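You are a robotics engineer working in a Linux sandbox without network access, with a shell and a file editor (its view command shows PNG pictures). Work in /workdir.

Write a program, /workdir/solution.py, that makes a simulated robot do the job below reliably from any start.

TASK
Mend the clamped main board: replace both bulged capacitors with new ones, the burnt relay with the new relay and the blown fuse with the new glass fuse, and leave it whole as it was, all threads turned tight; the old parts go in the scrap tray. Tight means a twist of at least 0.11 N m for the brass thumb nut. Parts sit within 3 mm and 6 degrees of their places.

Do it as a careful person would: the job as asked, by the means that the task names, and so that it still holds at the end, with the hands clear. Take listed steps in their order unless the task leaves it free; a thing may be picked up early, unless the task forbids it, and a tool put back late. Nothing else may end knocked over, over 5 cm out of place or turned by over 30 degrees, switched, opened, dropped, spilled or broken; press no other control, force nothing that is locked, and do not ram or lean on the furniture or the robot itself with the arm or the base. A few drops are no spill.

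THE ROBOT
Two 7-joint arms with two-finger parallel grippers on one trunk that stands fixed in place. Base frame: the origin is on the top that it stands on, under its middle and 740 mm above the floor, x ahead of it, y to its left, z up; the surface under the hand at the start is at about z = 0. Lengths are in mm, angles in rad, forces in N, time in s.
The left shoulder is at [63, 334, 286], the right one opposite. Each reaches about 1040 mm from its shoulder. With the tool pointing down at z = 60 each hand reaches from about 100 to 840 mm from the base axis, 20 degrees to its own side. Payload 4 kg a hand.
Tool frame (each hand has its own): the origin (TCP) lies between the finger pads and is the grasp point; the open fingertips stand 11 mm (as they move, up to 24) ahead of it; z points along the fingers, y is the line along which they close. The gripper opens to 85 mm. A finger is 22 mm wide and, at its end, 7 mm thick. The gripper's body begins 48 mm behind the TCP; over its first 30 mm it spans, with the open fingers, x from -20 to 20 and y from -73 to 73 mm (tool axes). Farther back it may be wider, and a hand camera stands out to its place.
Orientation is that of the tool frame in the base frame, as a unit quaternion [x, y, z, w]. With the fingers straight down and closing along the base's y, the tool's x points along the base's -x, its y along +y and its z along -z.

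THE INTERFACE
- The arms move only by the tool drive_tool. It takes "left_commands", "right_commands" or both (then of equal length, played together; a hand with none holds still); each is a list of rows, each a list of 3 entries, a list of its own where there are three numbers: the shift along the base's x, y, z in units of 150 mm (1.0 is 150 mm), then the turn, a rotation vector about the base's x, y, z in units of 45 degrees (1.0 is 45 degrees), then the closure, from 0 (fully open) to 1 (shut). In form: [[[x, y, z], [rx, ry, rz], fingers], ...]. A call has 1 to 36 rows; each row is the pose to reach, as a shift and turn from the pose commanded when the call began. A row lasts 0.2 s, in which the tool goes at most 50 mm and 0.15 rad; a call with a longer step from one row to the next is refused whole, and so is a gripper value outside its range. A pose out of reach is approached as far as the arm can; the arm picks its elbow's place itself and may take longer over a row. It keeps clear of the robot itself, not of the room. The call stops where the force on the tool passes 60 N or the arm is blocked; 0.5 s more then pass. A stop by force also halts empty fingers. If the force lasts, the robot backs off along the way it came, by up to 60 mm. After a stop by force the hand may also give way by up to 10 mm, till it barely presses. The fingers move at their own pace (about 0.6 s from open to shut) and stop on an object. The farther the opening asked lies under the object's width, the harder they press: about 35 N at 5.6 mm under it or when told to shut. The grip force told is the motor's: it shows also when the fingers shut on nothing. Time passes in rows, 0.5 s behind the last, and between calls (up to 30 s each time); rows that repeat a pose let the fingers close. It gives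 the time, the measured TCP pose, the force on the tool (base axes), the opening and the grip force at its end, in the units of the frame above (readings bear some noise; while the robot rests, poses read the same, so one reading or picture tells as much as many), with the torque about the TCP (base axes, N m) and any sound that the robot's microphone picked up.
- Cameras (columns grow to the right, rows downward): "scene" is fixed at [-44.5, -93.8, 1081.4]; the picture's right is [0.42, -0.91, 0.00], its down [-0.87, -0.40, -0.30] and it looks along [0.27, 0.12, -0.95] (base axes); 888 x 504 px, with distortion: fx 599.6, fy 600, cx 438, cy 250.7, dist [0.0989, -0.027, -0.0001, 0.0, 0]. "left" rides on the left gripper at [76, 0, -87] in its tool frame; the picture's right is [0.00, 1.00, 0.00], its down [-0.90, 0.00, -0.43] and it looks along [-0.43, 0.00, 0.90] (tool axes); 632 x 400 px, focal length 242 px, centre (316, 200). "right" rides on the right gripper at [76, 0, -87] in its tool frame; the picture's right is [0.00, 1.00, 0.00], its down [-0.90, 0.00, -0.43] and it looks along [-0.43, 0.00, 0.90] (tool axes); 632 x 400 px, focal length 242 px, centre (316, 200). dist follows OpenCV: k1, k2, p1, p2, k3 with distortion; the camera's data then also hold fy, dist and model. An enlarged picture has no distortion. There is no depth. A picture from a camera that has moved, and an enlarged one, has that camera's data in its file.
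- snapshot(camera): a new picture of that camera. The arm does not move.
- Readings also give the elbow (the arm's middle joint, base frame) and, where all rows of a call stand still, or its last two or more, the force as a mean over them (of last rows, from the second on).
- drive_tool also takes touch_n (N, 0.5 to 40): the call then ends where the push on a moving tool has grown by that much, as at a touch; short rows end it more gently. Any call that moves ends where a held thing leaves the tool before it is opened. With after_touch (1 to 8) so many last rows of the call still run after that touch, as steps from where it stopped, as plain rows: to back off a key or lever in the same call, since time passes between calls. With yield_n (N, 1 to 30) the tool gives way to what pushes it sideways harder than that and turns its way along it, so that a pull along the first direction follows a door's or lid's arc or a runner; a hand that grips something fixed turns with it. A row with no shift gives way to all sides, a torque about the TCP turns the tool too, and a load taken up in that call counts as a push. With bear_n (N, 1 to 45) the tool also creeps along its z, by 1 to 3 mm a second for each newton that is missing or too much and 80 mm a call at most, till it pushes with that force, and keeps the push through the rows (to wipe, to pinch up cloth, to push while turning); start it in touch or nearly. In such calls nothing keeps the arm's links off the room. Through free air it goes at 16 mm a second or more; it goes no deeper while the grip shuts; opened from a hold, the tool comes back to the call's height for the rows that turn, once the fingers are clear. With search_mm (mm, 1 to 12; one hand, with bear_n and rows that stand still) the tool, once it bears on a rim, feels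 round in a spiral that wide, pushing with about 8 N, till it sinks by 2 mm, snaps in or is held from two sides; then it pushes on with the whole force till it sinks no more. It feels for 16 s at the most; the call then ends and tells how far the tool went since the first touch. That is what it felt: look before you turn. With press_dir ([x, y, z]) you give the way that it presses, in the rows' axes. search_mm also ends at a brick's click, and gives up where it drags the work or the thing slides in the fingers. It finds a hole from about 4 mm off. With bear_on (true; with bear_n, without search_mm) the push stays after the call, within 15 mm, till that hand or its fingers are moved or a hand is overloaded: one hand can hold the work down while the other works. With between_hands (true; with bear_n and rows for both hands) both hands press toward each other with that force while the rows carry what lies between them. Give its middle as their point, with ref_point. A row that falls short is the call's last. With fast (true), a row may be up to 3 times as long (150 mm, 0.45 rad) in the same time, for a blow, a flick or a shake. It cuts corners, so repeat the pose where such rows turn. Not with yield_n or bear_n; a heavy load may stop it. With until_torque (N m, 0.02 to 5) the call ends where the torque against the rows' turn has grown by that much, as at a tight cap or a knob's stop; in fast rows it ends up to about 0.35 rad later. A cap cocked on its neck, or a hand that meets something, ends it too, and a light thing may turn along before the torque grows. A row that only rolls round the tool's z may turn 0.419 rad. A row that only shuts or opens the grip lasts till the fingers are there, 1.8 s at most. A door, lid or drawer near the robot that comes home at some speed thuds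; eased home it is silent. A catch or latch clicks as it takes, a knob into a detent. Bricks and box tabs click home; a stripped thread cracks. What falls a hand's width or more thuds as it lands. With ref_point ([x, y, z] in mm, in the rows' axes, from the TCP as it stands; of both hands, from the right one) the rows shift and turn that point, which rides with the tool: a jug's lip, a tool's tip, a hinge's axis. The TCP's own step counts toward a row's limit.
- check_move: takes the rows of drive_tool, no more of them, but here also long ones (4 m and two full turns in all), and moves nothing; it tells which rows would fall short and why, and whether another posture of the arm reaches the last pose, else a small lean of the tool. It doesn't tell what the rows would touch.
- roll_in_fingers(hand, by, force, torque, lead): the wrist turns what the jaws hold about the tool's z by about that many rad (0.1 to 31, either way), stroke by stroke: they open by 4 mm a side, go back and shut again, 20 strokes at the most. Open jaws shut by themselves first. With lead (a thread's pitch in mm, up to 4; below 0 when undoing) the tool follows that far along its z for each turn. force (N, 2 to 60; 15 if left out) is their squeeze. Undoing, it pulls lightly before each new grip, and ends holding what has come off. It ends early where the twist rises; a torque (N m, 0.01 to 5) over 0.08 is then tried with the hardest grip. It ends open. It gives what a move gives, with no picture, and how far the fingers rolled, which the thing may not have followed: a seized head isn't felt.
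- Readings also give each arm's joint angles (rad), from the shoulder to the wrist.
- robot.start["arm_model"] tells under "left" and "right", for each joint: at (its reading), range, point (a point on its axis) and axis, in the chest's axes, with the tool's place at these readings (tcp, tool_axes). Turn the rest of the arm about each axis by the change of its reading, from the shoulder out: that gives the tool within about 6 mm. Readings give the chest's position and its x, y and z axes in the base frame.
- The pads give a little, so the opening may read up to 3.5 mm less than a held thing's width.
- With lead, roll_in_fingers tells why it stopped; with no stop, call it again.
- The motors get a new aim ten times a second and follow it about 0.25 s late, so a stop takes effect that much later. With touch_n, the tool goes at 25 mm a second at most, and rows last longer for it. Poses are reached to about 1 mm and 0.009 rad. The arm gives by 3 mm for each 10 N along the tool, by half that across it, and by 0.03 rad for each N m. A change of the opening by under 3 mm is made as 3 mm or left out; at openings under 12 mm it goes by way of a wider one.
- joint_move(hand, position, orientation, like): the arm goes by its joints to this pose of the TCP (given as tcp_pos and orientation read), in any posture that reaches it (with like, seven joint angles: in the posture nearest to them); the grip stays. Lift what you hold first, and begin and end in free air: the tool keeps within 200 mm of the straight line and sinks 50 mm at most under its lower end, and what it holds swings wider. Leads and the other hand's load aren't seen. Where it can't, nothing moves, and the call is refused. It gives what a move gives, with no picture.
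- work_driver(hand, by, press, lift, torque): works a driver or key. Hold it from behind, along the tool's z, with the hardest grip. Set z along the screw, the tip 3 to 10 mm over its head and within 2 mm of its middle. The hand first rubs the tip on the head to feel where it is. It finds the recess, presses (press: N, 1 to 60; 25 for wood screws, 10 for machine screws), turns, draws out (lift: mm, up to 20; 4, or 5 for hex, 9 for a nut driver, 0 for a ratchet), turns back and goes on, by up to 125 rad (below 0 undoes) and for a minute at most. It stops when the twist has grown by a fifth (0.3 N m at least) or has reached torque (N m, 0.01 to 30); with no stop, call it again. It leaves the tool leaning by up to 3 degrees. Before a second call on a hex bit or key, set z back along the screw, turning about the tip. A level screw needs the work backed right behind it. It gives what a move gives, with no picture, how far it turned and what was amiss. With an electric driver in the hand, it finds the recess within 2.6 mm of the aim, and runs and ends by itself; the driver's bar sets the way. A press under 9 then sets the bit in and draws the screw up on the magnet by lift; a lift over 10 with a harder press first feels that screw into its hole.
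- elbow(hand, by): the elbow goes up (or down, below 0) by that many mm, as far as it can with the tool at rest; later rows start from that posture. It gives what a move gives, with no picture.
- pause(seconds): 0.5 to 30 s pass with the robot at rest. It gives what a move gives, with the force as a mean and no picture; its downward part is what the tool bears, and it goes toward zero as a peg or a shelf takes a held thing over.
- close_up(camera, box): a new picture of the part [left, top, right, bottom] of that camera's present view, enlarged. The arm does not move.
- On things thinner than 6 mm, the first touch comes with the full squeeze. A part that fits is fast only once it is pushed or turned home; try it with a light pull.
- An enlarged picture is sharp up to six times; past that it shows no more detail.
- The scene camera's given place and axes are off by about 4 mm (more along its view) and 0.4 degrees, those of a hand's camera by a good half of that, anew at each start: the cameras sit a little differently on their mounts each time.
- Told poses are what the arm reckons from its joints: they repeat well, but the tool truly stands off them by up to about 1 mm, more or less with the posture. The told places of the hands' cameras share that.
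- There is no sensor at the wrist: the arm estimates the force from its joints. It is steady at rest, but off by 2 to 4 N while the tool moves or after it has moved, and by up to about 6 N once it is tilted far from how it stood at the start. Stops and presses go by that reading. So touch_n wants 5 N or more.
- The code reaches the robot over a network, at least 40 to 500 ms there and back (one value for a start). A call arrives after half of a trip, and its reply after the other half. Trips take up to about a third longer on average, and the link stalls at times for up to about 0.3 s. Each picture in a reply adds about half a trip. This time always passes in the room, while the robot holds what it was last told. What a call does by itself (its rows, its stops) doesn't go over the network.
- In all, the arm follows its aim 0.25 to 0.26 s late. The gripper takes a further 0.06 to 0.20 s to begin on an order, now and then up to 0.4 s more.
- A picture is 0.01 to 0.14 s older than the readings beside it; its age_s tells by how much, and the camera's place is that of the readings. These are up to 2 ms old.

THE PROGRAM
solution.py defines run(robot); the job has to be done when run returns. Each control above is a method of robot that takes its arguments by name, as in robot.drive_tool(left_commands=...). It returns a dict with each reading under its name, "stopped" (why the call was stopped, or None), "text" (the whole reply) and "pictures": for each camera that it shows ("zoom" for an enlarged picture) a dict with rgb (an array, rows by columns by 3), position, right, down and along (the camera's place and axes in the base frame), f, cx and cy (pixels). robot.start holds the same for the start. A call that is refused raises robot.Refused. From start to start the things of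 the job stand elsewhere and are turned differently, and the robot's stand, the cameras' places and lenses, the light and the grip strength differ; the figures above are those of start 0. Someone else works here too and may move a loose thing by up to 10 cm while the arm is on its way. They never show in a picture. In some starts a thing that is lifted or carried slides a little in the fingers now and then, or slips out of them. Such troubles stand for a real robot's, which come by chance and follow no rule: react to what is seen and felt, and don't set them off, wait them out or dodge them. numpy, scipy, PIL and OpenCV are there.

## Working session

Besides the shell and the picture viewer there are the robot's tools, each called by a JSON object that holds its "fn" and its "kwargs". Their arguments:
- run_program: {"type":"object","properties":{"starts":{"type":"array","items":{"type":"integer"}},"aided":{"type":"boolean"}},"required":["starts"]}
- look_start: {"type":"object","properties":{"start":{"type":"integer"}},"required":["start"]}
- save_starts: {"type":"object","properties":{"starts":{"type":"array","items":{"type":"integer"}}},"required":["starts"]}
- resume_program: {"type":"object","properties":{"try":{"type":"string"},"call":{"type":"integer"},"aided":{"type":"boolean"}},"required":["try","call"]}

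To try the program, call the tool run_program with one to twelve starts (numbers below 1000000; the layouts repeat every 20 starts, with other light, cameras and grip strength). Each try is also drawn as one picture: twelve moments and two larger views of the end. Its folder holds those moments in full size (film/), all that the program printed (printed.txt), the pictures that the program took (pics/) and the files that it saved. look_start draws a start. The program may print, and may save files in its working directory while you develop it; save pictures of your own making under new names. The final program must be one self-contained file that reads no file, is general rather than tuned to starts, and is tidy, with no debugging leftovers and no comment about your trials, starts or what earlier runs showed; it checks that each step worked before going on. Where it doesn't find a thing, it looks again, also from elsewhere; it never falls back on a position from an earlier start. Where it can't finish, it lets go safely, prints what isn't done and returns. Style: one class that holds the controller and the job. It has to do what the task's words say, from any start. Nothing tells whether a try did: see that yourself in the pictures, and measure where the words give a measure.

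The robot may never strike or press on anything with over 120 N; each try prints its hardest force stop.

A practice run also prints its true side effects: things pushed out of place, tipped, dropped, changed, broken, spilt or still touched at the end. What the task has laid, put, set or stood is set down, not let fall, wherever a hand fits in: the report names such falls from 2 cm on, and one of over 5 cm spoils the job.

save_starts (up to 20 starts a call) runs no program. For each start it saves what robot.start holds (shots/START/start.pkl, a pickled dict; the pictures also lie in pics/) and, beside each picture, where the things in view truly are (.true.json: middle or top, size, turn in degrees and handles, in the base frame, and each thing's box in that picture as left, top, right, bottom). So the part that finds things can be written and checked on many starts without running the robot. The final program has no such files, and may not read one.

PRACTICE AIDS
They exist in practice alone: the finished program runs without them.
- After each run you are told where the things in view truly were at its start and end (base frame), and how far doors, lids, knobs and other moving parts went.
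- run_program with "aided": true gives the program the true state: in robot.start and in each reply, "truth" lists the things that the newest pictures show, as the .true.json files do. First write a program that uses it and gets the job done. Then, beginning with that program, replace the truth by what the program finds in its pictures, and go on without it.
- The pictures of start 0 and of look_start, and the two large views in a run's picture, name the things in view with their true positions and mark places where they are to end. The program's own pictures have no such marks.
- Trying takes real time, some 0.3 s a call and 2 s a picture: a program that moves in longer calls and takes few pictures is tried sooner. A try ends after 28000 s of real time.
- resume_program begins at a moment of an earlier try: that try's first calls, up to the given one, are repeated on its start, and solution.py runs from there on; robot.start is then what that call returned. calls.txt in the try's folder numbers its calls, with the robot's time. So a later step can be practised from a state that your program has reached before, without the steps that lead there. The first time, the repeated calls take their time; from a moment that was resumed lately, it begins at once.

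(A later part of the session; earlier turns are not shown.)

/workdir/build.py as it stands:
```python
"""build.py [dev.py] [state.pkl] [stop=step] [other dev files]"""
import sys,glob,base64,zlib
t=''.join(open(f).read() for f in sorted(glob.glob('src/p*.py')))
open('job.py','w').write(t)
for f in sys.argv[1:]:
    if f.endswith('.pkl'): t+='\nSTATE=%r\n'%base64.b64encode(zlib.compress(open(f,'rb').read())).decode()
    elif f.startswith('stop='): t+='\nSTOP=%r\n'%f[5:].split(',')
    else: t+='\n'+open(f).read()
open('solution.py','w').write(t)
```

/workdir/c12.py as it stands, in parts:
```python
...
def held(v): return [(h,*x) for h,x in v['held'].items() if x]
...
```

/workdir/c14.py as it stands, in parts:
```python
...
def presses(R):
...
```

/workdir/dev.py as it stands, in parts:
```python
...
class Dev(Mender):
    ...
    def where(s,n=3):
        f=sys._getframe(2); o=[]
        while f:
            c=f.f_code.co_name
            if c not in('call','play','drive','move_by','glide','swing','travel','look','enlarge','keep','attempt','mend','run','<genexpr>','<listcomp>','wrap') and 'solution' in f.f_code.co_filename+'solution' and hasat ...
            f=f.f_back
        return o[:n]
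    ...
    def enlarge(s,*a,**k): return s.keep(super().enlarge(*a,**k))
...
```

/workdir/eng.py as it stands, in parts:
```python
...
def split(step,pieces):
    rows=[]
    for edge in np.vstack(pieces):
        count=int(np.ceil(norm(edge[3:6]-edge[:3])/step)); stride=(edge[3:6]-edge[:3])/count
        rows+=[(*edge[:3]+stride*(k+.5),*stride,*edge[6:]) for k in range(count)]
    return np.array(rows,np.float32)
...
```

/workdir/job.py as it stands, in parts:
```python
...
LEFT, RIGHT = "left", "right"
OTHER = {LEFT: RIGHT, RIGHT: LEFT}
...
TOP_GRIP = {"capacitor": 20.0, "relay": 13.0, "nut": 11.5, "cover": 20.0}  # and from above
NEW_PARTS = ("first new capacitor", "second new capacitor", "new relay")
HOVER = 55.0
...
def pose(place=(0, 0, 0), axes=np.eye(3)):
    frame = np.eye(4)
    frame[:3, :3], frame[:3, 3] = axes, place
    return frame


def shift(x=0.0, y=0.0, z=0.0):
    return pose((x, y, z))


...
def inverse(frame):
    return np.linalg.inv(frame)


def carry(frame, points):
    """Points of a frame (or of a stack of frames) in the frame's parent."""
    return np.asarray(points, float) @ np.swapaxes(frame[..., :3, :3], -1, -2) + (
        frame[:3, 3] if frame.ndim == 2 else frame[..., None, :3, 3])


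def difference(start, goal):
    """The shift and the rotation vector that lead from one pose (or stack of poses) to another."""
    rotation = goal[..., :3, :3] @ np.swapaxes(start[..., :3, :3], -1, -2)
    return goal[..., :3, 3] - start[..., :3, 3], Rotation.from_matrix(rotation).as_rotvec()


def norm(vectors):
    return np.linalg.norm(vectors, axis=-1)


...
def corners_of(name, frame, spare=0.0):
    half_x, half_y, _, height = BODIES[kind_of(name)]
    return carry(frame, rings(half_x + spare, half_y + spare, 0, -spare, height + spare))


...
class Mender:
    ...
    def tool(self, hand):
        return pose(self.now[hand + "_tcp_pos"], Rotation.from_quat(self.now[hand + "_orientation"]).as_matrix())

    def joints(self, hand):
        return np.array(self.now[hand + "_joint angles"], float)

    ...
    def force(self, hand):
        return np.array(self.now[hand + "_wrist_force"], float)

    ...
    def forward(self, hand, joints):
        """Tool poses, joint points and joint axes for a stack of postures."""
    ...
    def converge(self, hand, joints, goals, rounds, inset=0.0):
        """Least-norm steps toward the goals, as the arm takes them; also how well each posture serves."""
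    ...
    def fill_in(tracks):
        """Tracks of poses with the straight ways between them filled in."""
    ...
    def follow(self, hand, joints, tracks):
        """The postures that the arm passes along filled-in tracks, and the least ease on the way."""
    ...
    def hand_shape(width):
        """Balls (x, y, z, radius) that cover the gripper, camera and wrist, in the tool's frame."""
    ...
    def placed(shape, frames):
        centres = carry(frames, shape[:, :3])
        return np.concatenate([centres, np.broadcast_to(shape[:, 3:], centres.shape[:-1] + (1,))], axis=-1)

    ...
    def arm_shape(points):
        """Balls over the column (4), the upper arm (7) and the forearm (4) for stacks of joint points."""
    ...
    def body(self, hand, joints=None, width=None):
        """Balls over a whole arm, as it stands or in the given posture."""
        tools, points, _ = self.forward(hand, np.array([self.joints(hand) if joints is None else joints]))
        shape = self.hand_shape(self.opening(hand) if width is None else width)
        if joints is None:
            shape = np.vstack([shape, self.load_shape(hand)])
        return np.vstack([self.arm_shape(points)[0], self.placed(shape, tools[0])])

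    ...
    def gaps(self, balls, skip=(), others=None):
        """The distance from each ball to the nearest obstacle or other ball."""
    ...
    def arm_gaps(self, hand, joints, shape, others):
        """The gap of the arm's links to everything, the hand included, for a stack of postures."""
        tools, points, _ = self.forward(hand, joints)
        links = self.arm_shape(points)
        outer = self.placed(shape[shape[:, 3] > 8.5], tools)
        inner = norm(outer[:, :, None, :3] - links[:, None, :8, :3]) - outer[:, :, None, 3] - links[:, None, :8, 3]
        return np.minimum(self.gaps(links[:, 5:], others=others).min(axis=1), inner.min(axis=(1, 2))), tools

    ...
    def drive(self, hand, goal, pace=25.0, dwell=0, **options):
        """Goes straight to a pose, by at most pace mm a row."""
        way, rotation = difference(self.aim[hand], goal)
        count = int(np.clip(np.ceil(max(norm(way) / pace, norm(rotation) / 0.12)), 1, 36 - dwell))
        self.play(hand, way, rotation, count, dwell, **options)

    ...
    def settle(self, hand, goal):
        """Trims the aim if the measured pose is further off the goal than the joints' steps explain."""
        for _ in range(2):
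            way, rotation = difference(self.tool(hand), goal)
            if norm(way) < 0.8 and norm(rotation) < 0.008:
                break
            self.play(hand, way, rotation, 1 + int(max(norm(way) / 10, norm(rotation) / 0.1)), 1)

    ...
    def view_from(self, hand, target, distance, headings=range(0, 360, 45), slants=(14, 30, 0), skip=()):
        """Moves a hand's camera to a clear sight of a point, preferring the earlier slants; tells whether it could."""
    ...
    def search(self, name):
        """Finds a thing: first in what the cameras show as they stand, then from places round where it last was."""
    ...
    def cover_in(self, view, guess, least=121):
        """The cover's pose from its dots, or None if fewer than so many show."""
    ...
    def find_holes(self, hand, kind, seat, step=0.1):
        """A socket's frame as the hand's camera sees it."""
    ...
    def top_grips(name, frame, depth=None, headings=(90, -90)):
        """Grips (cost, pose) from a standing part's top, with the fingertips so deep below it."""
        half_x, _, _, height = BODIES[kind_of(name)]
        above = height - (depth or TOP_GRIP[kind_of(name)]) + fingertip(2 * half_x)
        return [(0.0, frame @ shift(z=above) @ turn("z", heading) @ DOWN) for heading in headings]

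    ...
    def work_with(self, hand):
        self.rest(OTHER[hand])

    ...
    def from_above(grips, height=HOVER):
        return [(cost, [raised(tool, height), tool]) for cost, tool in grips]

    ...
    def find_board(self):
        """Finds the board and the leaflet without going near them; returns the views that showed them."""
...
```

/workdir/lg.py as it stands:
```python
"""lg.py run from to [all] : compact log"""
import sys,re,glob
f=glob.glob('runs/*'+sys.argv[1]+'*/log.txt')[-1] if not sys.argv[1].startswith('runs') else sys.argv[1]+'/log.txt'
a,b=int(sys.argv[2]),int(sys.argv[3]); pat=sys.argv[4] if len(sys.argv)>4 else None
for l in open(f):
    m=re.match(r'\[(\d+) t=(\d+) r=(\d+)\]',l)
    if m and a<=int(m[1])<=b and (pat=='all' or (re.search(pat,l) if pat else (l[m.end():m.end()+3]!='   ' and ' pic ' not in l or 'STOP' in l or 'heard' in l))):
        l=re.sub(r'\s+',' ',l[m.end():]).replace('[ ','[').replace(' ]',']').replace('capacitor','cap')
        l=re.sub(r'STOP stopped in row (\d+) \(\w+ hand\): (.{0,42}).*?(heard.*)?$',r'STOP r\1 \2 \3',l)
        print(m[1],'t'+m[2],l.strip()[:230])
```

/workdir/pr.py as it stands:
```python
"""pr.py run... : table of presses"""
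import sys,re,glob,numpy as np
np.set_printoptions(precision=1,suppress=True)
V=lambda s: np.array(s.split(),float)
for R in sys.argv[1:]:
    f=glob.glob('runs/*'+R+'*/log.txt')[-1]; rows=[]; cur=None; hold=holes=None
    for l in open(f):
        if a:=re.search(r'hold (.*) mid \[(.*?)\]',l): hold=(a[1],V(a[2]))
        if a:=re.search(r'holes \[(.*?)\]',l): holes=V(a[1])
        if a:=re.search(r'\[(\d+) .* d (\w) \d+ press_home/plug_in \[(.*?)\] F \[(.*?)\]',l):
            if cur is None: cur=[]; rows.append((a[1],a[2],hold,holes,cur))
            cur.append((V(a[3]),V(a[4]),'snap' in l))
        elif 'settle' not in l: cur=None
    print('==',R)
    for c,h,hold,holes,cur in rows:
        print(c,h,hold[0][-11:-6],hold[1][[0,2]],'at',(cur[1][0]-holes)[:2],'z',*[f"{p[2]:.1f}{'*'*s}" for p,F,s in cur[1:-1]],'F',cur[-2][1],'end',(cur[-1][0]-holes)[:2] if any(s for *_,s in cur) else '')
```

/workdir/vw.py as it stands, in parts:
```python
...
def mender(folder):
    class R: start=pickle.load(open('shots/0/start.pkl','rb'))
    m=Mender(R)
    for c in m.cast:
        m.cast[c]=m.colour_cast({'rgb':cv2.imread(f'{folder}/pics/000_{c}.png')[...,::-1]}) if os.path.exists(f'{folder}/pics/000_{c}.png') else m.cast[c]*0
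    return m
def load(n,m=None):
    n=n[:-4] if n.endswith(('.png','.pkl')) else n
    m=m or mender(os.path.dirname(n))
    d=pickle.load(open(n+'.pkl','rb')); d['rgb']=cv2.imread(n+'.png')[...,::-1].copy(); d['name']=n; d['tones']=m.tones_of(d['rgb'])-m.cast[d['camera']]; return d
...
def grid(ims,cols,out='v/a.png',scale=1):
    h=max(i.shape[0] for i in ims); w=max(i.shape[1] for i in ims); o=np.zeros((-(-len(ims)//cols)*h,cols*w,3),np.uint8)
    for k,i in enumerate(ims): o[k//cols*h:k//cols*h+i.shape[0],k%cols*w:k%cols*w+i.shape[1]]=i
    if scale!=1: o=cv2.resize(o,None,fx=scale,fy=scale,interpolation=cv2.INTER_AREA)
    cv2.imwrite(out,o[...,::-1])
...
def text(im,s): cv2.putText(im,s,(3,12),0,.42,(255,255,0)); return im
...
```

View /workdir/v/a.png

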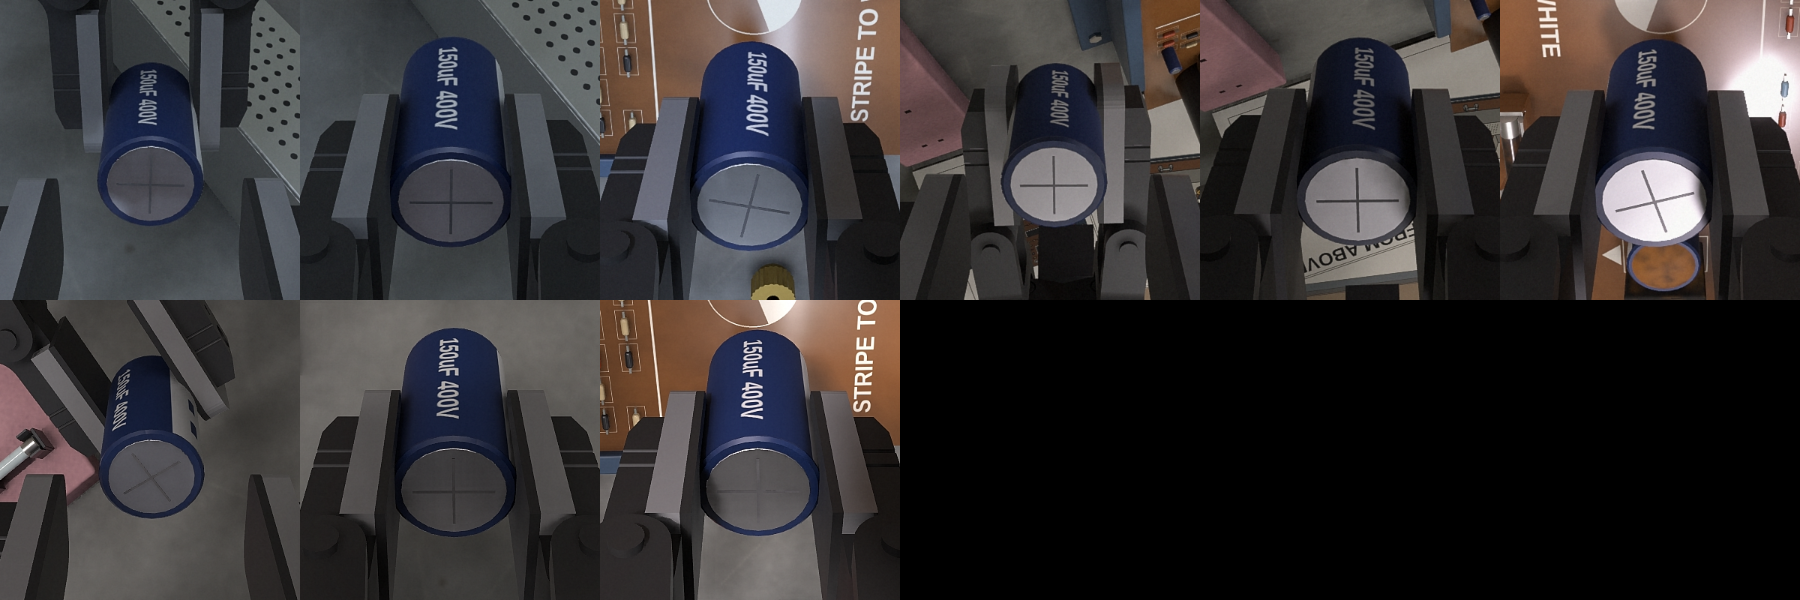

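```bash
cd /workdir && cat > d5.py <<'E'
def run(robot):
    s=Dev(robot); s.find_board(); rec=[]; rng=np.random.default_rng(1)
    for h in (RIGHT,):
        s.work_with(h); s.view_from(h,carry(s.seats['cover'],(0,0,48)),170,(90,-90),(14,))
        base=s.aim[h].copy(); cover=s.seats['cover']
        for i in range(46):
            if i<16: goal=shift(*rng.normal(0,1.5,3))@base; s.drive(h,goal,dwell=i%2*3)
            elif i<30: s.drive(h,shift(z=30)@base); goal=shift(*rng.normal(0,.7,3))@base; s.drive(h,goal,dwell=i%2*3)
            else: goal=shift(x=.25*(i-30))@base; s.drive(h,goal,dwell=1)
            before=s.tool(h); v=Mender.enlarge(s,h,corners_of('cover',cover)); c=s.cover_in(v,cover,40)
            rec.append((s.aim[h].copy(),before,s.tool(h),v['told'],c,s.joints(h),s.force(h)))
    pickle.dump(rec,open('rec.pkl','wb'))
E
python3 build.py dev.py d5.py
```

```text
(no output)
```

{"fn": "run_program", "kwargs": {"starts": [321]}}

```text
start 321: the program ran to its end; ended at 104 s after 109 calls; force stops 0; side effects: none; picture: runs/017_start321/film.png
truly, at the start (base frame, mm): shield cover middle [290.0, 130.0, 60.0], turned -90.0 degrees; filter capacitor middle [469.0, -77.0, 11.0], turned 155.0 degrees; relay middle [377.0, -66.0, 7.0], turned -126.0 degrees; glass fuse middle [244.0, -130.0, 31.0], turned -90.0 degrees; brass thumb nut middle [290.0, 219.0, 90.0], turned -90.0 degrees; brass thumb nut middle [290.0, 41.0, 90.0], turned -90.0 degrees; bulged capacitor middle [290.0, 184.0, 52.0], turned -90.0 degrees; blown fuse middle [241.0, 130.0, 46.0], turned -90.0 degrees; scrap top [420.0, 380.0, 4.0], turned -90.0 degrees; main board leaflet middle [620.0, 27.0, 133.0], turned -88.0 degrees; lock ring middle [480.0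, 565.0, 6.0], turned -90.0 degrees; six-pole ring middle [335.0, 570.0, 21.0], turned -90.0 degrees; magnet sleeve middle [480.0, 640.0, 15.0], turned -90.0 degrees; button board middle [411.0, 680.0, 28.0], turned -90.0 degrees; scrap tray middle [420.0, 380.0, 14.0], turned -90.0 degrees; purity ring middle [335.0, 640.0, 21.0], turned -90.0 degrees
truly, at the end (base frame, mm): shield cover middle [290.0, 130.0, 60.0], turned -90.0 degrees; filter capacitor middle [469.0, -77.0, 11.0], turned 155.0 degrees; relay middle [377.0, -66.0, 7.0], turned -126.0 degrees; glass fuse middle [244.0, -130.0, 31.0], turned -90.0 degrees; brass thumb nut middle [290.0, 219.0, 90.0], turned -90.0 degrees; brass thumb nut middle [290.0, 41.0, 90.0], turned -90.0 degrees; bulged capacitor middle [290.0, 184.0, 52.0], turned -90.0 degrees; blown fuse middle [241.0, 130.0, 46.0], turned -90.0 degrees; scrap top [420.0, 380.0, 4.0], turned -90.0 degrees; main board leaflet middle [620.0, 27.0, 133.0], turned -88.0 degrees; scrap tray middle [420.0, 380.0, 14.0], turned -90.0 degrees; six-pole ring middle [335.0, 570.0, 21.0], turned -90.0 degrees; four-pole ring middle [255.0, 570.0, 21.0], turned -90.0 degrees; purity ring middle [335.0, 640.0, 21.0], turned -90.0 degrees; lock ring middle [480.0, 565.0, 6.0], turned -90.0 degrees; button board middle [411.0, 680.0, 28.0], turned -90.0 degrees
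```

```bash
cd /workdir && cat > c16.py <<'E'
from vw import *
rec=pickle.load(open('runs/017_start321/rec.pkl','rb'))
A,B,T,C,K=[np.array([r[i] for r in rec]) for i in range(5)]
def mean(F): return pose(F[:,:3,3].mean(0),Rotation.from_matrix(F[:,:3,:3]).mean().as_matrix())
M=mean(inverse(T)@C); Tc=C@inverse(M); print('mount',M[:3,3])
Tp=mean(K)@inverse(K)@Tc   # tool from PnP
def d(a,b): w,r=difference(a,b); return np.c_[w,np.degrees(r)]
for n,x in (('tcp-aim',d(A,T)),('cam-aim',d(A,Tc)),('tcp-cam',d(Tc,T)),('before-after',d(B,T)),('pnp-cam',d(Tc,Tp)),('pnp-tcp',d(T,Tp)),('pnp-aim',d(A,Tp))):
    print(n.ljust(13),'mean',x.mean(0),'sd',x[:16].std(0),x[16:30].std(0)[:3],x[30:].std(0)[:3])
print(np.c_[A[30:,0,3]-A[30,0,3],T[30:,0,3]-A[30,0,3],Tc[30:,0,3]-A[30,0,3],Tp[30:,0,3]-A[30,0,3]].T)
E
python3 c16.py
```

```text
mount [ 75.03  -0.69 -87.14]
tcp-aim       mean [-0.36 -0.13  0.28 -0.25 -0.09 -0.  ] sd [0.21 0.24 0.32 0.   0.   0.  ] [0.27 0.18 0.2 ] [0.36 0.29 0.06]
cam-aim       mean [-0.36 -0.13  0.28 -0.25 -0.09 -0.  ] sd [0.25 0.23 0.28 0.01 0.01 0.01] [0.22 0.22 0.19] [0.37 0.24 0.06]
tcp-cam       mean [-0. -0. -0. -0. -0.  0.] sd [0.13 0.12 0.15 0.01 0.01 0.01] [0.19 0.14 0.12] [0.09 0.13 0.08]
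before-after  mean [0. 0. 0. 0. 0. 0.] sd [0. 0. 0. 0. 0. 0.] [0. 0. 0.] [0. 0. 0.]
pnp-cam       mean [-0. -0.  0.  0. -0. -0.] sd [0.11 0.07 0.11 0.02 0.05 0.01] [0.18 0.17 0.1 ] [0.12 0.1  0.08]
pnp-tcp       mean [-0. -0.  0.  0.  0. -0.] sd [0.1  0.1  0.12 0.01 0.04 0.01] [0.11 0.1  0.1 ] [0.1  0.08 0.06]
pnp-aim       mean [-0.36 -0.13  0.28 -0.25 -0.09 -0.  ] sd [0.23 0.22 0.25 0.01 0.04 0.01] [0.28 0.16 0.2 ] [0.32 0.29 0.07]
[[ 0.    0.25  0.5   0.75  1.    1.25  1.5   1.75  2.    2.25  2.5   2.75  3.    3.25  3.5   3.75]
 [-0.12 -0.12 -0.12 -0.12  0.88  0.78  0.78  1.28  1.18  1.18  2.08  2.08  2.08  1.98  2.08  3.28]
 [-0.08 -0.08 -0.08 -0.08  0.89  0.9   0.9   1.4   1.3   1.3   2.09  2.01  2.01  2.01  2.1   3.08]
 [-0.14 -0.18 -0.14 -0.14  0.86  0.74  0.78  1.26  1.2   1.21  2.21  2.17  2.22  2.21  2.15  3.03]]
```

```bash
cd /workdir && cat > c16.py <<'E'
from vw import *
import re
R='runs/016_start301'
prev=''
for l in open(R+'/log.txt'):
    a=re.search(r'pic (\S+)',l)
    if a:
        v=pickle.load(open(f'{R}/{a[1]}.pkl','rb')); h=v['camera']; i=int(a[1][1:4])
        if h=='left' and (i<9 or 58<i<72 or 98<i<120):
            T=v['tool'][h]; M=inverse(T)@v['told']; print(a[1][:10],prev,M[:3,3],'base',T[:3,:3]@(M[:3,3]-(75,0,-87)),'tcp',T[:3,3].round(0),'z',T[:3,2].round(1))
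    elif b:=re.search(r'\]    (\w \w \d+)',l): prev=b[1]
E
python3 c16.py; grep -n -m3 -A12 close_up runs/017_start321/calls.txt | head -8 | cut -c1-200
```

```text
v002_study j l 0 [ 75.8    1.08 -86.3 ] base [-1.12  0.75 -0.69] tcp [313. 137. 192.] z [-0.  0. -1.]
v003_study j l 0 [ 75.8    1.09 -86.5 ] base [-1.12  0.75 -0.49] tcp [313. 137. 192.] z [-0.  0. -1.]
v004_study j l 0 [ 75.09   0.06 -86.02] base [-0.03 -0.1  -0.98] tcp [280. 158. 192.] z [-0.  0. -1.]
v005_study j l 0 [ 75.21   0.   -86.02] base [ 0.07 -0.2  -0.98] tcp [280. 158. 192.] z [-0.  0. -1.]
v006_study j l 0 [ 75.89  -0.86 -86.28] base [-0.5   1.13 -0.73] tcp [280. 104. 192.] z [ 0. -0. -1.]
v007_study j l 0 [ 75.92  -0.77 -86.28] base [-0.4   1.13 -0.73] tcp [280. 104. 192.] z [ 0. -0. -1.]
v060_sight j l 0 [ 74.83   0.1  -86.41] base [ 0.16 -0.23 -0.55] tcp [ 147. -181.  213.] z [ 0.5 -0.2 -0.8]
v061_sight d l 6 [ 75.26   0.17 -87.28] base [-0.11 -0.23  0.33] tcp [ 157. -187.  195.] z [ 0.6 -0.2 -0.8]
v062_measu d r 3 [ 74.53  -0.39 -86.85] base [-0.23  0.39 -0.44] tcp [ 175. -193.  168.] z [ 0.5 -0.2 -0.8]
v063_measu d l 1 [ 75.09   0.62 -86.24] base [-0.61 -0.07 -0.77] tcp [288. 185. 134.] z [ 0.  0. -1.]
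v064_find_ d l 1 [ 75.09   0.42 -86.34] base [-0.41 -0.07 -0.67] tcp [288. 185. 134.] z [ 0.  0. -1.]
v065_measu d l 3 [ 75.45   0.94 -86.35] base [-0.94 -0.45 -0.65] tcp [290. 186. 134.] z [-0.  0. -1.]
v066_find_ d l 3 [ 75.45   0.94 -86.25] base [-0.94 -0.45 -0.75] tcp [290. 186. 134.] z [-0.  0. -1.]
v067_measu d l 3 [ 75.67   1.06 -85.74] base [-1.06 -0.67 -1.26] tcp [290. 186. 134.] z [-0.  0. -1.]
v068_find_ d l 3 [ 75.67   1.06 -85.74] base [-1.06 -0.67 -1.26] tcp [290. 186. 134.] z [-0.  0. -1.]
v069_measu d l 1 [ 75.29   0.37 -85.92] base [-0.38 -0.3  -1.08] tcp [292. 186. 134.] z [-0.  0. -1.]
v070_find_ d l 1 [ 75.29   0.47 -85.92] base [-0.48 -0.3  -1.08] tcp [292. 186. 134.] z [-0.  0. -1.]
v071_measu d l 1 [ 75.04   0.39 -86.09] base [-0.39 -0.01 -0.91] tcp [290. 185. 134.] z [-0.  0. -1.]
v099_measu d l 1 [ 75.23   0.66 -86.04] base [-0.69 -0.3  -0.92] tcp [292. 186. 134.] z [-0.  -0.1 -1. ]
v100_find_ d l 1 [ 75.24   0.66 -86.14] base [-0.69 -0.3  -0.82] tcp [292. 186. 134.] z [-0.  -0.1 -1. ]
v101_measu d l 1 [ 75.18   0.54 -86.1 ] base [-0.56 -0.23 -0.88] tcp [292. 187. 132.] z [-0.  -0.1 -1. ]
v102_find_ d l 1 [ 75.18   0.54 -86.2 ] base [-0.56 -0.23 -0.78] tcp [292. 187. 132.] z [-0.  -0.1 -1. ]
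v103_measu d l 1 [ 75.25   0.83 -86.19] base [-0.86 -0.29 -0.77] tcp [292. 187. 133.] z [-0.  -0.1 -1. ]
v104_find_ d l 1 [ 75.26   0.84 -86.29] base [-0.86 -0.29 -0.67] tcp [292. 187. 133.] z [-0.  -0.1 -1. ]
v105_measu d l 1 [ 75.11   0.62 -86.2 ] base [-0.63 -0.17 -0.78] tcp [292. 187. 133.] z [-0.  -0.1 -1. ]
v106_find_ d l 1 [ 75.12   0.62 -86.3 ] base [-0.63 -0.17 -0.68] tcp [292. 187. 133.] z [-0.  -0.1 -1. ]
v107_measu d l 2 [ 74.92  -0.12 -86.29] base [ 0.12  0.08 -0.71] tcp [289. 112. 134.] z [ 0. -0. -1.]
v109_tray_ d l 2 [ 74.92   0.18 -86.09] base [-0.18  0.08 -0.91] tcp [289. 112. 134.] z [ 0. -0. -1.]
v111_measu d l 1 [ 75.45   0.31 -86.2 ] base [-0.34 -0.1  -0.9 ] tcp [408. 370. 100.] z [-0.5  0.5 -0.8]
v115_sight j l 0 [ 74.7   -0.73 -87.03] base [-0.5   0.53 -0.3 ] tcp [128. -84. 185.] z [ 0.8  0.4 -0.4]
v116_sight d l 12 [ 74.78   0.81 -87.03] base [-0.36 -0.15 -0.75] tcp [145. -74. 173.] z [ 0.8  0.4 -0.4]
v117_measu d r 3 [ 74.85  -0.76 -86.97] base [-0.43  0.62 -0.18] tcp [171. -60. 157.] z [ 0.8  0.5 -0.4]
v118_measu j l 0 [ 75.13  -0.23 -86.4 ] base [ 0.23 -0.13 -0.6 ] tcp [288. 113. 134.] z [ 0. -0. -1.]
v119_find_ j l 0 [ 75.12  -0.33 -86.5 ] base [ 0.33 -0.13 -0.5 ] tcp [288. 113. 134.] z [ 0. -0. -1.]
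1:1 4.2 s close_up
2-2 11.7 s joint_move
3-3 17.9 s joint_move
4-4 18.6 s drive_tool
5:5 18.8 s close_up
6-6 20.7 s drive_tool
7:7 20.8 s close_up
8-8 21.9 s drive_tool
```

```bash
cd /workdir && cat > c16.py <<'E'
from c14 import *
for s,sock in ((301,'left'),(304,'left'),(309,'left'),(310,'left')):
    R=f'runs/016_start{s}'; m=mender(R); m.__class__=T
    Vs=[load(f,m) for f in sorted(glob.glob(R+'/v*find_holes_first*.png'))[:22]]; h=Vs[0]['camera']
    Ms=np.array([inverse(v['tool'][h])@v['told'] for v in Vs]); M=pose(Ms[:,:3,3].mean(0),Rotation.from_matrix(Ms[:,:3,:3]).mean().as_matrix()); res=[]
    for v in Vs:
        E=inverse(v['told'])@v['pose']; seat=v['bias'][h]@v['seats'][sock+' capacitor']; r=[]
        for P in (v['pose'],v['tool'][h]@M@E):
            m.v={**v,'pose':P}; r+=list(m.find_holes(h,'capacitor',seat)[:2,3])
        res.append(r)
    print(s,h,len(Vs),'sd cam',np.std(res,0)[:2],'sd tcp',np.std(res,0)[2:],'mount sd',Ms[:,:3,3].std(0))
E
python3 c16.py
```

```text
301 left 22 sd cam [0.1  0.13] sd tcp [0.18 0.2 ] mount sd [0.17 0.22 0.21]
304 right 22 sd cam [0.11 0.13] sd tcp [0.18 0.3 ] mount sd [0.29 0.28 0.28]
309 left 12 sd cam [0.13 0.08] sd tcp [0.13 0.19] mount sd [0.2  0.19 0.16]
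310 left 16 sd cam [0.15 0.1 ] sd tcp [0.19 0.15] mount sd [0.23 0.29 0.24]
```

```bash
cd /workdir
cat > st.py <<'E'
from vw import *
import time,re
def state(run,call=None,cls=Mender):
    R=glob.glob('runs/*'+run+'*')[-1]; fs={int(f.split('_')[-1][:-4]):f for f in glob.glob(R+'/state_*.pkl')}
    d=pickle.load(open(fs[call or max(fs)],'rb')); m=cls.__new__(cls); m.__dict__.update(d)
    class Rb: start=d['start']; Refused=KeyError
    m.robot=Rb; return m
def blame(m,balls,skip=(),others=None):
    names=[n for n in (*m.solids,*m.things) if n not in skip]; o={}
    for n in names:
        g=m.gaps(balls,[k for k in (*m.solids,*m.things) if k!=n])
        if g.min()<6: o[n]=(round(float(g.min()),1),int(np.unravel_index(g.argmin(),g.shape)[-1]))
    if others is not None: o['other']=round(float(m.gaps(balls,[*m.solids,*m.things],others).min()),1)
    return o
def why(m,hand,options,width,skip=(),others=None):
    shape=m.hand_shape(width); others=m.body(OTHER[hand]) if others is None else others
    for c,poses in options:
        tr=m.fill_in(np.array([poses])); span=norm(carry(tr,[(0,0,-309)])[:,:,0]-m.arms[hand]['points'][1])
        low,high=m.arms[hand]['range'].T; J,e=m.converge(hand,m.random.uniform(low,high,(200,7)),np.repeat(tr[:,0],200,0),50,inset=.08); J=J[e>.08]
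        s=f'{hand} x{poses[-1][:3,0].round(1)} span {span.min():.0f}-{span.max():.0f} hand {blame(m,m.placed(shape,tr[0]),skip,others)} ik {len(J)}'
        if len(J):
            P,e=m.follow(hand,J,np.repeat(tr,len(J),0)); g=m.arm_gaps(hand,P.reshape(-1,7),shape,others)[0].reshape(len(J),-1).min(1); ok=(e>.08)&(g>0); b=np.argmax(np.where(e>.08,g,-99))
            s+=f' ok {ok.sum()} gap {g[b]:.0f} ease {e[b]:.2f}'
            if not ok.any(): s+=str(blame(m,m.arm_shape(m.forward(hand,P[b])[1])[:,5:],(),others))
        print(s)
E
cat > c16.py <<'E'
from st import *
for s,sock in ((302,'left'),(303,'right'),(309,'right'),(310,'right'),(311,'left')):
    m=state(f'016_start{s}'); h=[h for h in OTHER if m.held[h]][0]; seat=m.seats[sock+' capacitor']; print(s,h,m.board[:2,3].round(),m.held[h][1][:3,2])
    why(m,h,m.from_above([(0,seat@inverse(m.held[h][1]))]),32,['board'])
    for hh in OTHER: why(m,hh,m.from_above(m.top_grips('capacitor',seat)),32,['board'],m.body(OTHER[hh])[:5])
E
python3 build.py; python3 c16.py
```

```text
302 right [190.  80.] [-0.04 -0.   -1.  ]
right x[ 1.  0. -0.] span 498-512 hand {'studs': (-0.1, 56), 'middle capacitor': (-3.4, 18), 'other': 40.0} ik 120 ok 69 gap 40 ease 0.39
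left x[-0. -1.  0.] span 260-286 hand {'other': 40.0} ik 104 ok 20 gap 40 ease 0.12
left x[0. 1. 0.] span 260-286 hand {'other': 40.0} ik 116 ok 25 gap 40 ease 0.10
right x[-0. -1.  0.] span 495-509 hand {'other': 40.0} ik 138 ok 94 gap 40 ease 0.16
right x[0. 1. 0.] span 495-509 hand {'other': 40.0} ik 123 ok 76 gap 40 ease 0.16
303 left [241.  80.] [ 0.04 -0.01 -1.  ]
left x[ 1. -0.  0.] span 334-354 hand {'burnt relay': (-0.9, 18), 'middle capacitor': (-4.4, 56), 'other': 40.0} ik 117 ok 61 gap 40 ease 0.16
left x[-0. -1.  0.] span 341-361 hand {'other': 40.0} ik 120 ok 64 gap 40 ease 0.29
left x[0. 1. 0.] span 341-361 hand {'other': 40.0} ik 125 ok 71 gap 40 ease 0.16
right x[-0. -1.  0.] span 447-463 hand {'other': 40.0} ik 141 ok 81 gap 40 ease 0.13
right x[0. 1. 0.] span 447-463 hand {'other': 40.0} ik 122 ok 84 gap 40 ease 0.13
309 right [189.  30.] [-0.03 -0.01 -1.  ]
right x[ 1.   0.1 -0. ] span 383-401 hand {'burnt relay': (1.8, 14), 'middle capacitor': (-5.2, 56), 'other': 40.0} ik 118 ok 71 gap 40 ease 0.16
left x[ 0. -1.  0.] span 362-381 hand {'other': 40.0} ik 130 ok 83 gap 40 ease 0.10
left x[-0.  1.  0.] span 362-381 hand {'other': 40.0} ik 122 ok 63 gap 40 ease 0.46
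right x[ 0. -1.  0.] span 381-400 hand {'other': 40.0} ik 138 ok 74 gap 40 ease 0.16
right x[-0.  1.  0.] span 381-400 hand {'other': 40.0} ik 126 ok 65 gap 40 ease 0.33
310 left [241.  29.] [ 0.04  0.   -1.  ]
left x[ 1.  -0.1  0. ] span 376-394 hand {'burnt relay': (0.3, 18), 'middle capacitor': (-5.6, 52), 'other': 40.0} ik 118 ok 66 gap 40 ease 0.47
left x[ 0. -1.  0.] span 385-403 hand {'other': 40.0} ik 126 ok 73 gap 40 ease 0.10
left x[-0.  1.  0.] span 385-403 hand {'other': 40.0} ik 135 ok 79 gap 40 ease 0.16
right x[ 0. -1.  0.] span 402-420 hand {'other': 40.0} ik 131 ok 73 gap 40 ease 0.35
right x[-0.  1.  0.] span 402-420 hand {'other': 40.0} ik 131 ok 69 gap 40 ease 0.16
311 right [240.  79.] [-0.05  0.01 -1.  ]
right x[ 0.9 -0.4 -0. ] span 512-526 hand {'studs': (3.9, 52), 'middle capacitor': (-4.2, 18), 'other': 40.0} ik 121 ok 77 gap 40 ease 0.16
left x[ 0. -1.  0.] span 290-314 hand {'other': 40.0} ik 108 ok 55 gap 40 ease 0.24
left x[-0.  1.  0.] span 290-314 hand {'other': 40.0} ik 98 ok 42 gap 40 ease 0.23
right x[ 0. -1.  0.] span 509-522 hand {'other': 40.0} ik 134 ok 99 gap 40 ease 0.40
right x[-0.  1.  0.] span 509-522 hand {'other': 40.0} ik 128 ok 87 gap 40 ease 0.39
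```

```bash
cd /workdir && for a in "302 205" "303 279" "309 420" "311 205" "308 205"; do set -- $a; echo == $1; python3 lg.py 016_start$1 $2 999 'hold|sight|glance|TROUB|FOUND' | grep -v ' pic ' | sed 's/first new cap/c1/;s/second new cap/c2/' | grep -v "left cap\|right cap"| head -9 | cut -c1-130; done
```

```text
== 302
215 t520 glance c1 True [0.42 0.3 0.05] [0.72 -2.13 0.69] 0.43
222 t529 hold c1 mid [-16.77 0.25 14.98] d [0.42 0.25 0.24] [0.06 0.13 0.35] 0.3
227 t544 hold c1 mid [-17.15 0.39 15.16] d [-0.38 0.14 0.18] [-0.27 -0.78 -0.14] 0.32
228 t544 sight c1 [-0.27 -0.06 0.88] [48.47 -16.82 73.47] 0.5
230 t551 sight c1 [0.07 2.02 -1.19] [2.37 -1.11 -1.26] 0.4
236 t559 hold c1 mid [1.5 0.74 22.78] d [1.63 0.74 -0.11] [1.8 2.06 90.88] 0.44
239 t570 TROUBLE NoWay('the right hand has no free way') plug_in/approach
240 t572 TROUBLE NoWay('the right hand has no free way') plug_in/approach
240 t572 TROUBLE NoWay('the right hand has no free way') plug_in/approach
== 303
285 t652 glance c2 True [0.11 -0.24 0.03] [-0.16 0.9 0.12] 0.39
292 t662 hold c2 mid [-18.51 -0.99 21.6] d [-0.31 -0.99 -0.35] [1.01 0.31 -1.06] 0.3
299 t678 hold c2 mid [-19.03 -0.23 22.55] d [-0.52 0.76 0.95] [-0.22 -0.11 0.22] 0.29
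300 t678 sight c2 [-0.71 0.14 -1.86] [-0.63 -0.43 0.23] 0.4
302 t682 sight c2 [-0.11 -0.67 -1.79] [-1.79 -1.74 -0.22] 0.37
308 t690 hold c2 mid [2.87 -0.21 19.54] d [2.8 -0.21 -3.31] [-1.85 -1.3 89.02] 0.44
309 t696 TROUBLE NoWay('the left hand has no free way') plug_in/approach
309 t696 TROUBLE NoWay('the left hand has no free way') plug_in/approach
309 t696 TROUBLE NoWay('the left hand has no free way') plug_in/approach
== 309
425 t744 glance c2 True [0.22 -0.66 -0.01] [-2.1 1.51 -0.12] 0.4
432 t753 hold c2 mid [-16.55 0. 14.26] d [0. 0. 0.] [0. 0. 0.] 0.23
436 t764 hold c2 mid [-15.75 -0.04 14.38] d [0.8 -0.04 0.12] [-1.45 -0.54 0.37] 0.31
437 t764 sight c2 [-1.66 0.06 0.48] [20.64 -79.07 39.46] 0.47
439 t770 sight c2 [0.93 0.15 0.12] [0.25 -1.62 -0.42] 0.38
445 t778 hold c2 mid [0.78 0.6 23.08] d [0.69 0.6 0.25] [0.96 1.36 93.12] 0.38
447 t786 TROUBLE NoWay('the right hand has no free way') plug_in/approach
447 t786 TROUBLE NoWay('the right hand has no free way') plug_in/approach
447 t786 TROUBLE NoWay('the right hand has no free way') plug_in/approach
== 311
205 t495 glance c1 True [0.16 0.78 0.21] [0.23 -0.02 0.1] 0.39
212 t504 hold c1 mid [0.74 -0.1 24.05] d [0.23 -0.1 -0.31] [0.61 0.09 -0.26] 0.39
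215 t511 hold c1 mid [0.58 0.87 23.86] d [-0.15 0.97 -0.19] [0.66 -0.14 0.13] 0.41
226 t536 FOUND c1 [232.04 -311.57 11.] z [1. -0. -0.01] x [-0. -0.96 -0.26]
232 t556 glance c1 True [1.22 -0.55 0.13] [0.28 -0.32 0.38] 0.44
239 t565 hold c1 mid [-16.75 0.07 20.03] d [0.22 0.07 -0.46] [-0.59 -0.79 0.01] 0.33
240 t568 TROUBLE RuntimeError('the hands find no place to pass the c1') plug_in/fetch/hand_over/meet
243 t582 hold c1 mid [-15.93 0.53 19.77] d [0.82 0.45 -0.26] [0.19 0.61 0.18] 0.37
257 t619 FOUND c1 [232.42 -308.98 11.16] z [0.71 -0.7 -0.] x [-0.68 -0.68 -0.27]
== 308
205 t458 glance c1 True [0.39 0.41 0.07] [1.99 1.22 -0.21] 0.36
212 t467 hold c1 mid [-1.63 -0.04 19.13] d [0.01 -0.04 0.66] [0.15 -0.24 0.07] 0.41
215 t473 hold c1 mid [-2.06 0.32 19.4] d [-0.43 0.36 0.27] [0.07 -0.52 0.25] 0.41
226 t500 FOUND c1 [228.32 -331.59 11.21] z [1. -0.01 -0.01] x [-0.01 -0.95 -0.3]
229 t510 glance c1 True [0.27 -0.42 0.16] [-0.24 -0.05 -0.37] 0.38
236 t518 hold c1 mid [-1.72 0.48 20.12] d [0.01 0.48 1.46] [-1.26 0.25 0.66] 0.41
239 t523 hold c1 mid [-2.06 0.42 19.52] d [-0.34 -0.05 -0.6] [0.6 -0.18 -0.5] 0.42
250 t547 FOUND c1 [229.55 -329.91 10.81] z [1. -0. -0.01] x [-0. -0.96 -0.27]
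253 t555 glance c1 True [-0.13 -0.13 0.19] [-0.12 -0.27 -0.03] 0.39
```

```bash
cd /workdir && cat > c16.py <<'E'
from c9 import *
out=[]
for s,tag in ((302,'first'),(303,'second'),(309,'second')):
    R=f'runs/016_start{s}'; m=mender(R); fs=sorted(glob.glob(f'{R}/v*{tag}_new*.png')); k=[i for i,f in enumerate(fs) if 'sight' in f][0]
    for f in fs[k-3:k+3]:
        v=load(f,m); im=v['rgb'][:,116:516]; out.append(text(cv2.resize(np.clip(im*max(1,90/im.mean()),0,255).astype(np.uint8),(260,260)),f.split('/')[-1][:12]))
grid(out,6)
E
python3 c16.py
```

```text
(no output)
```

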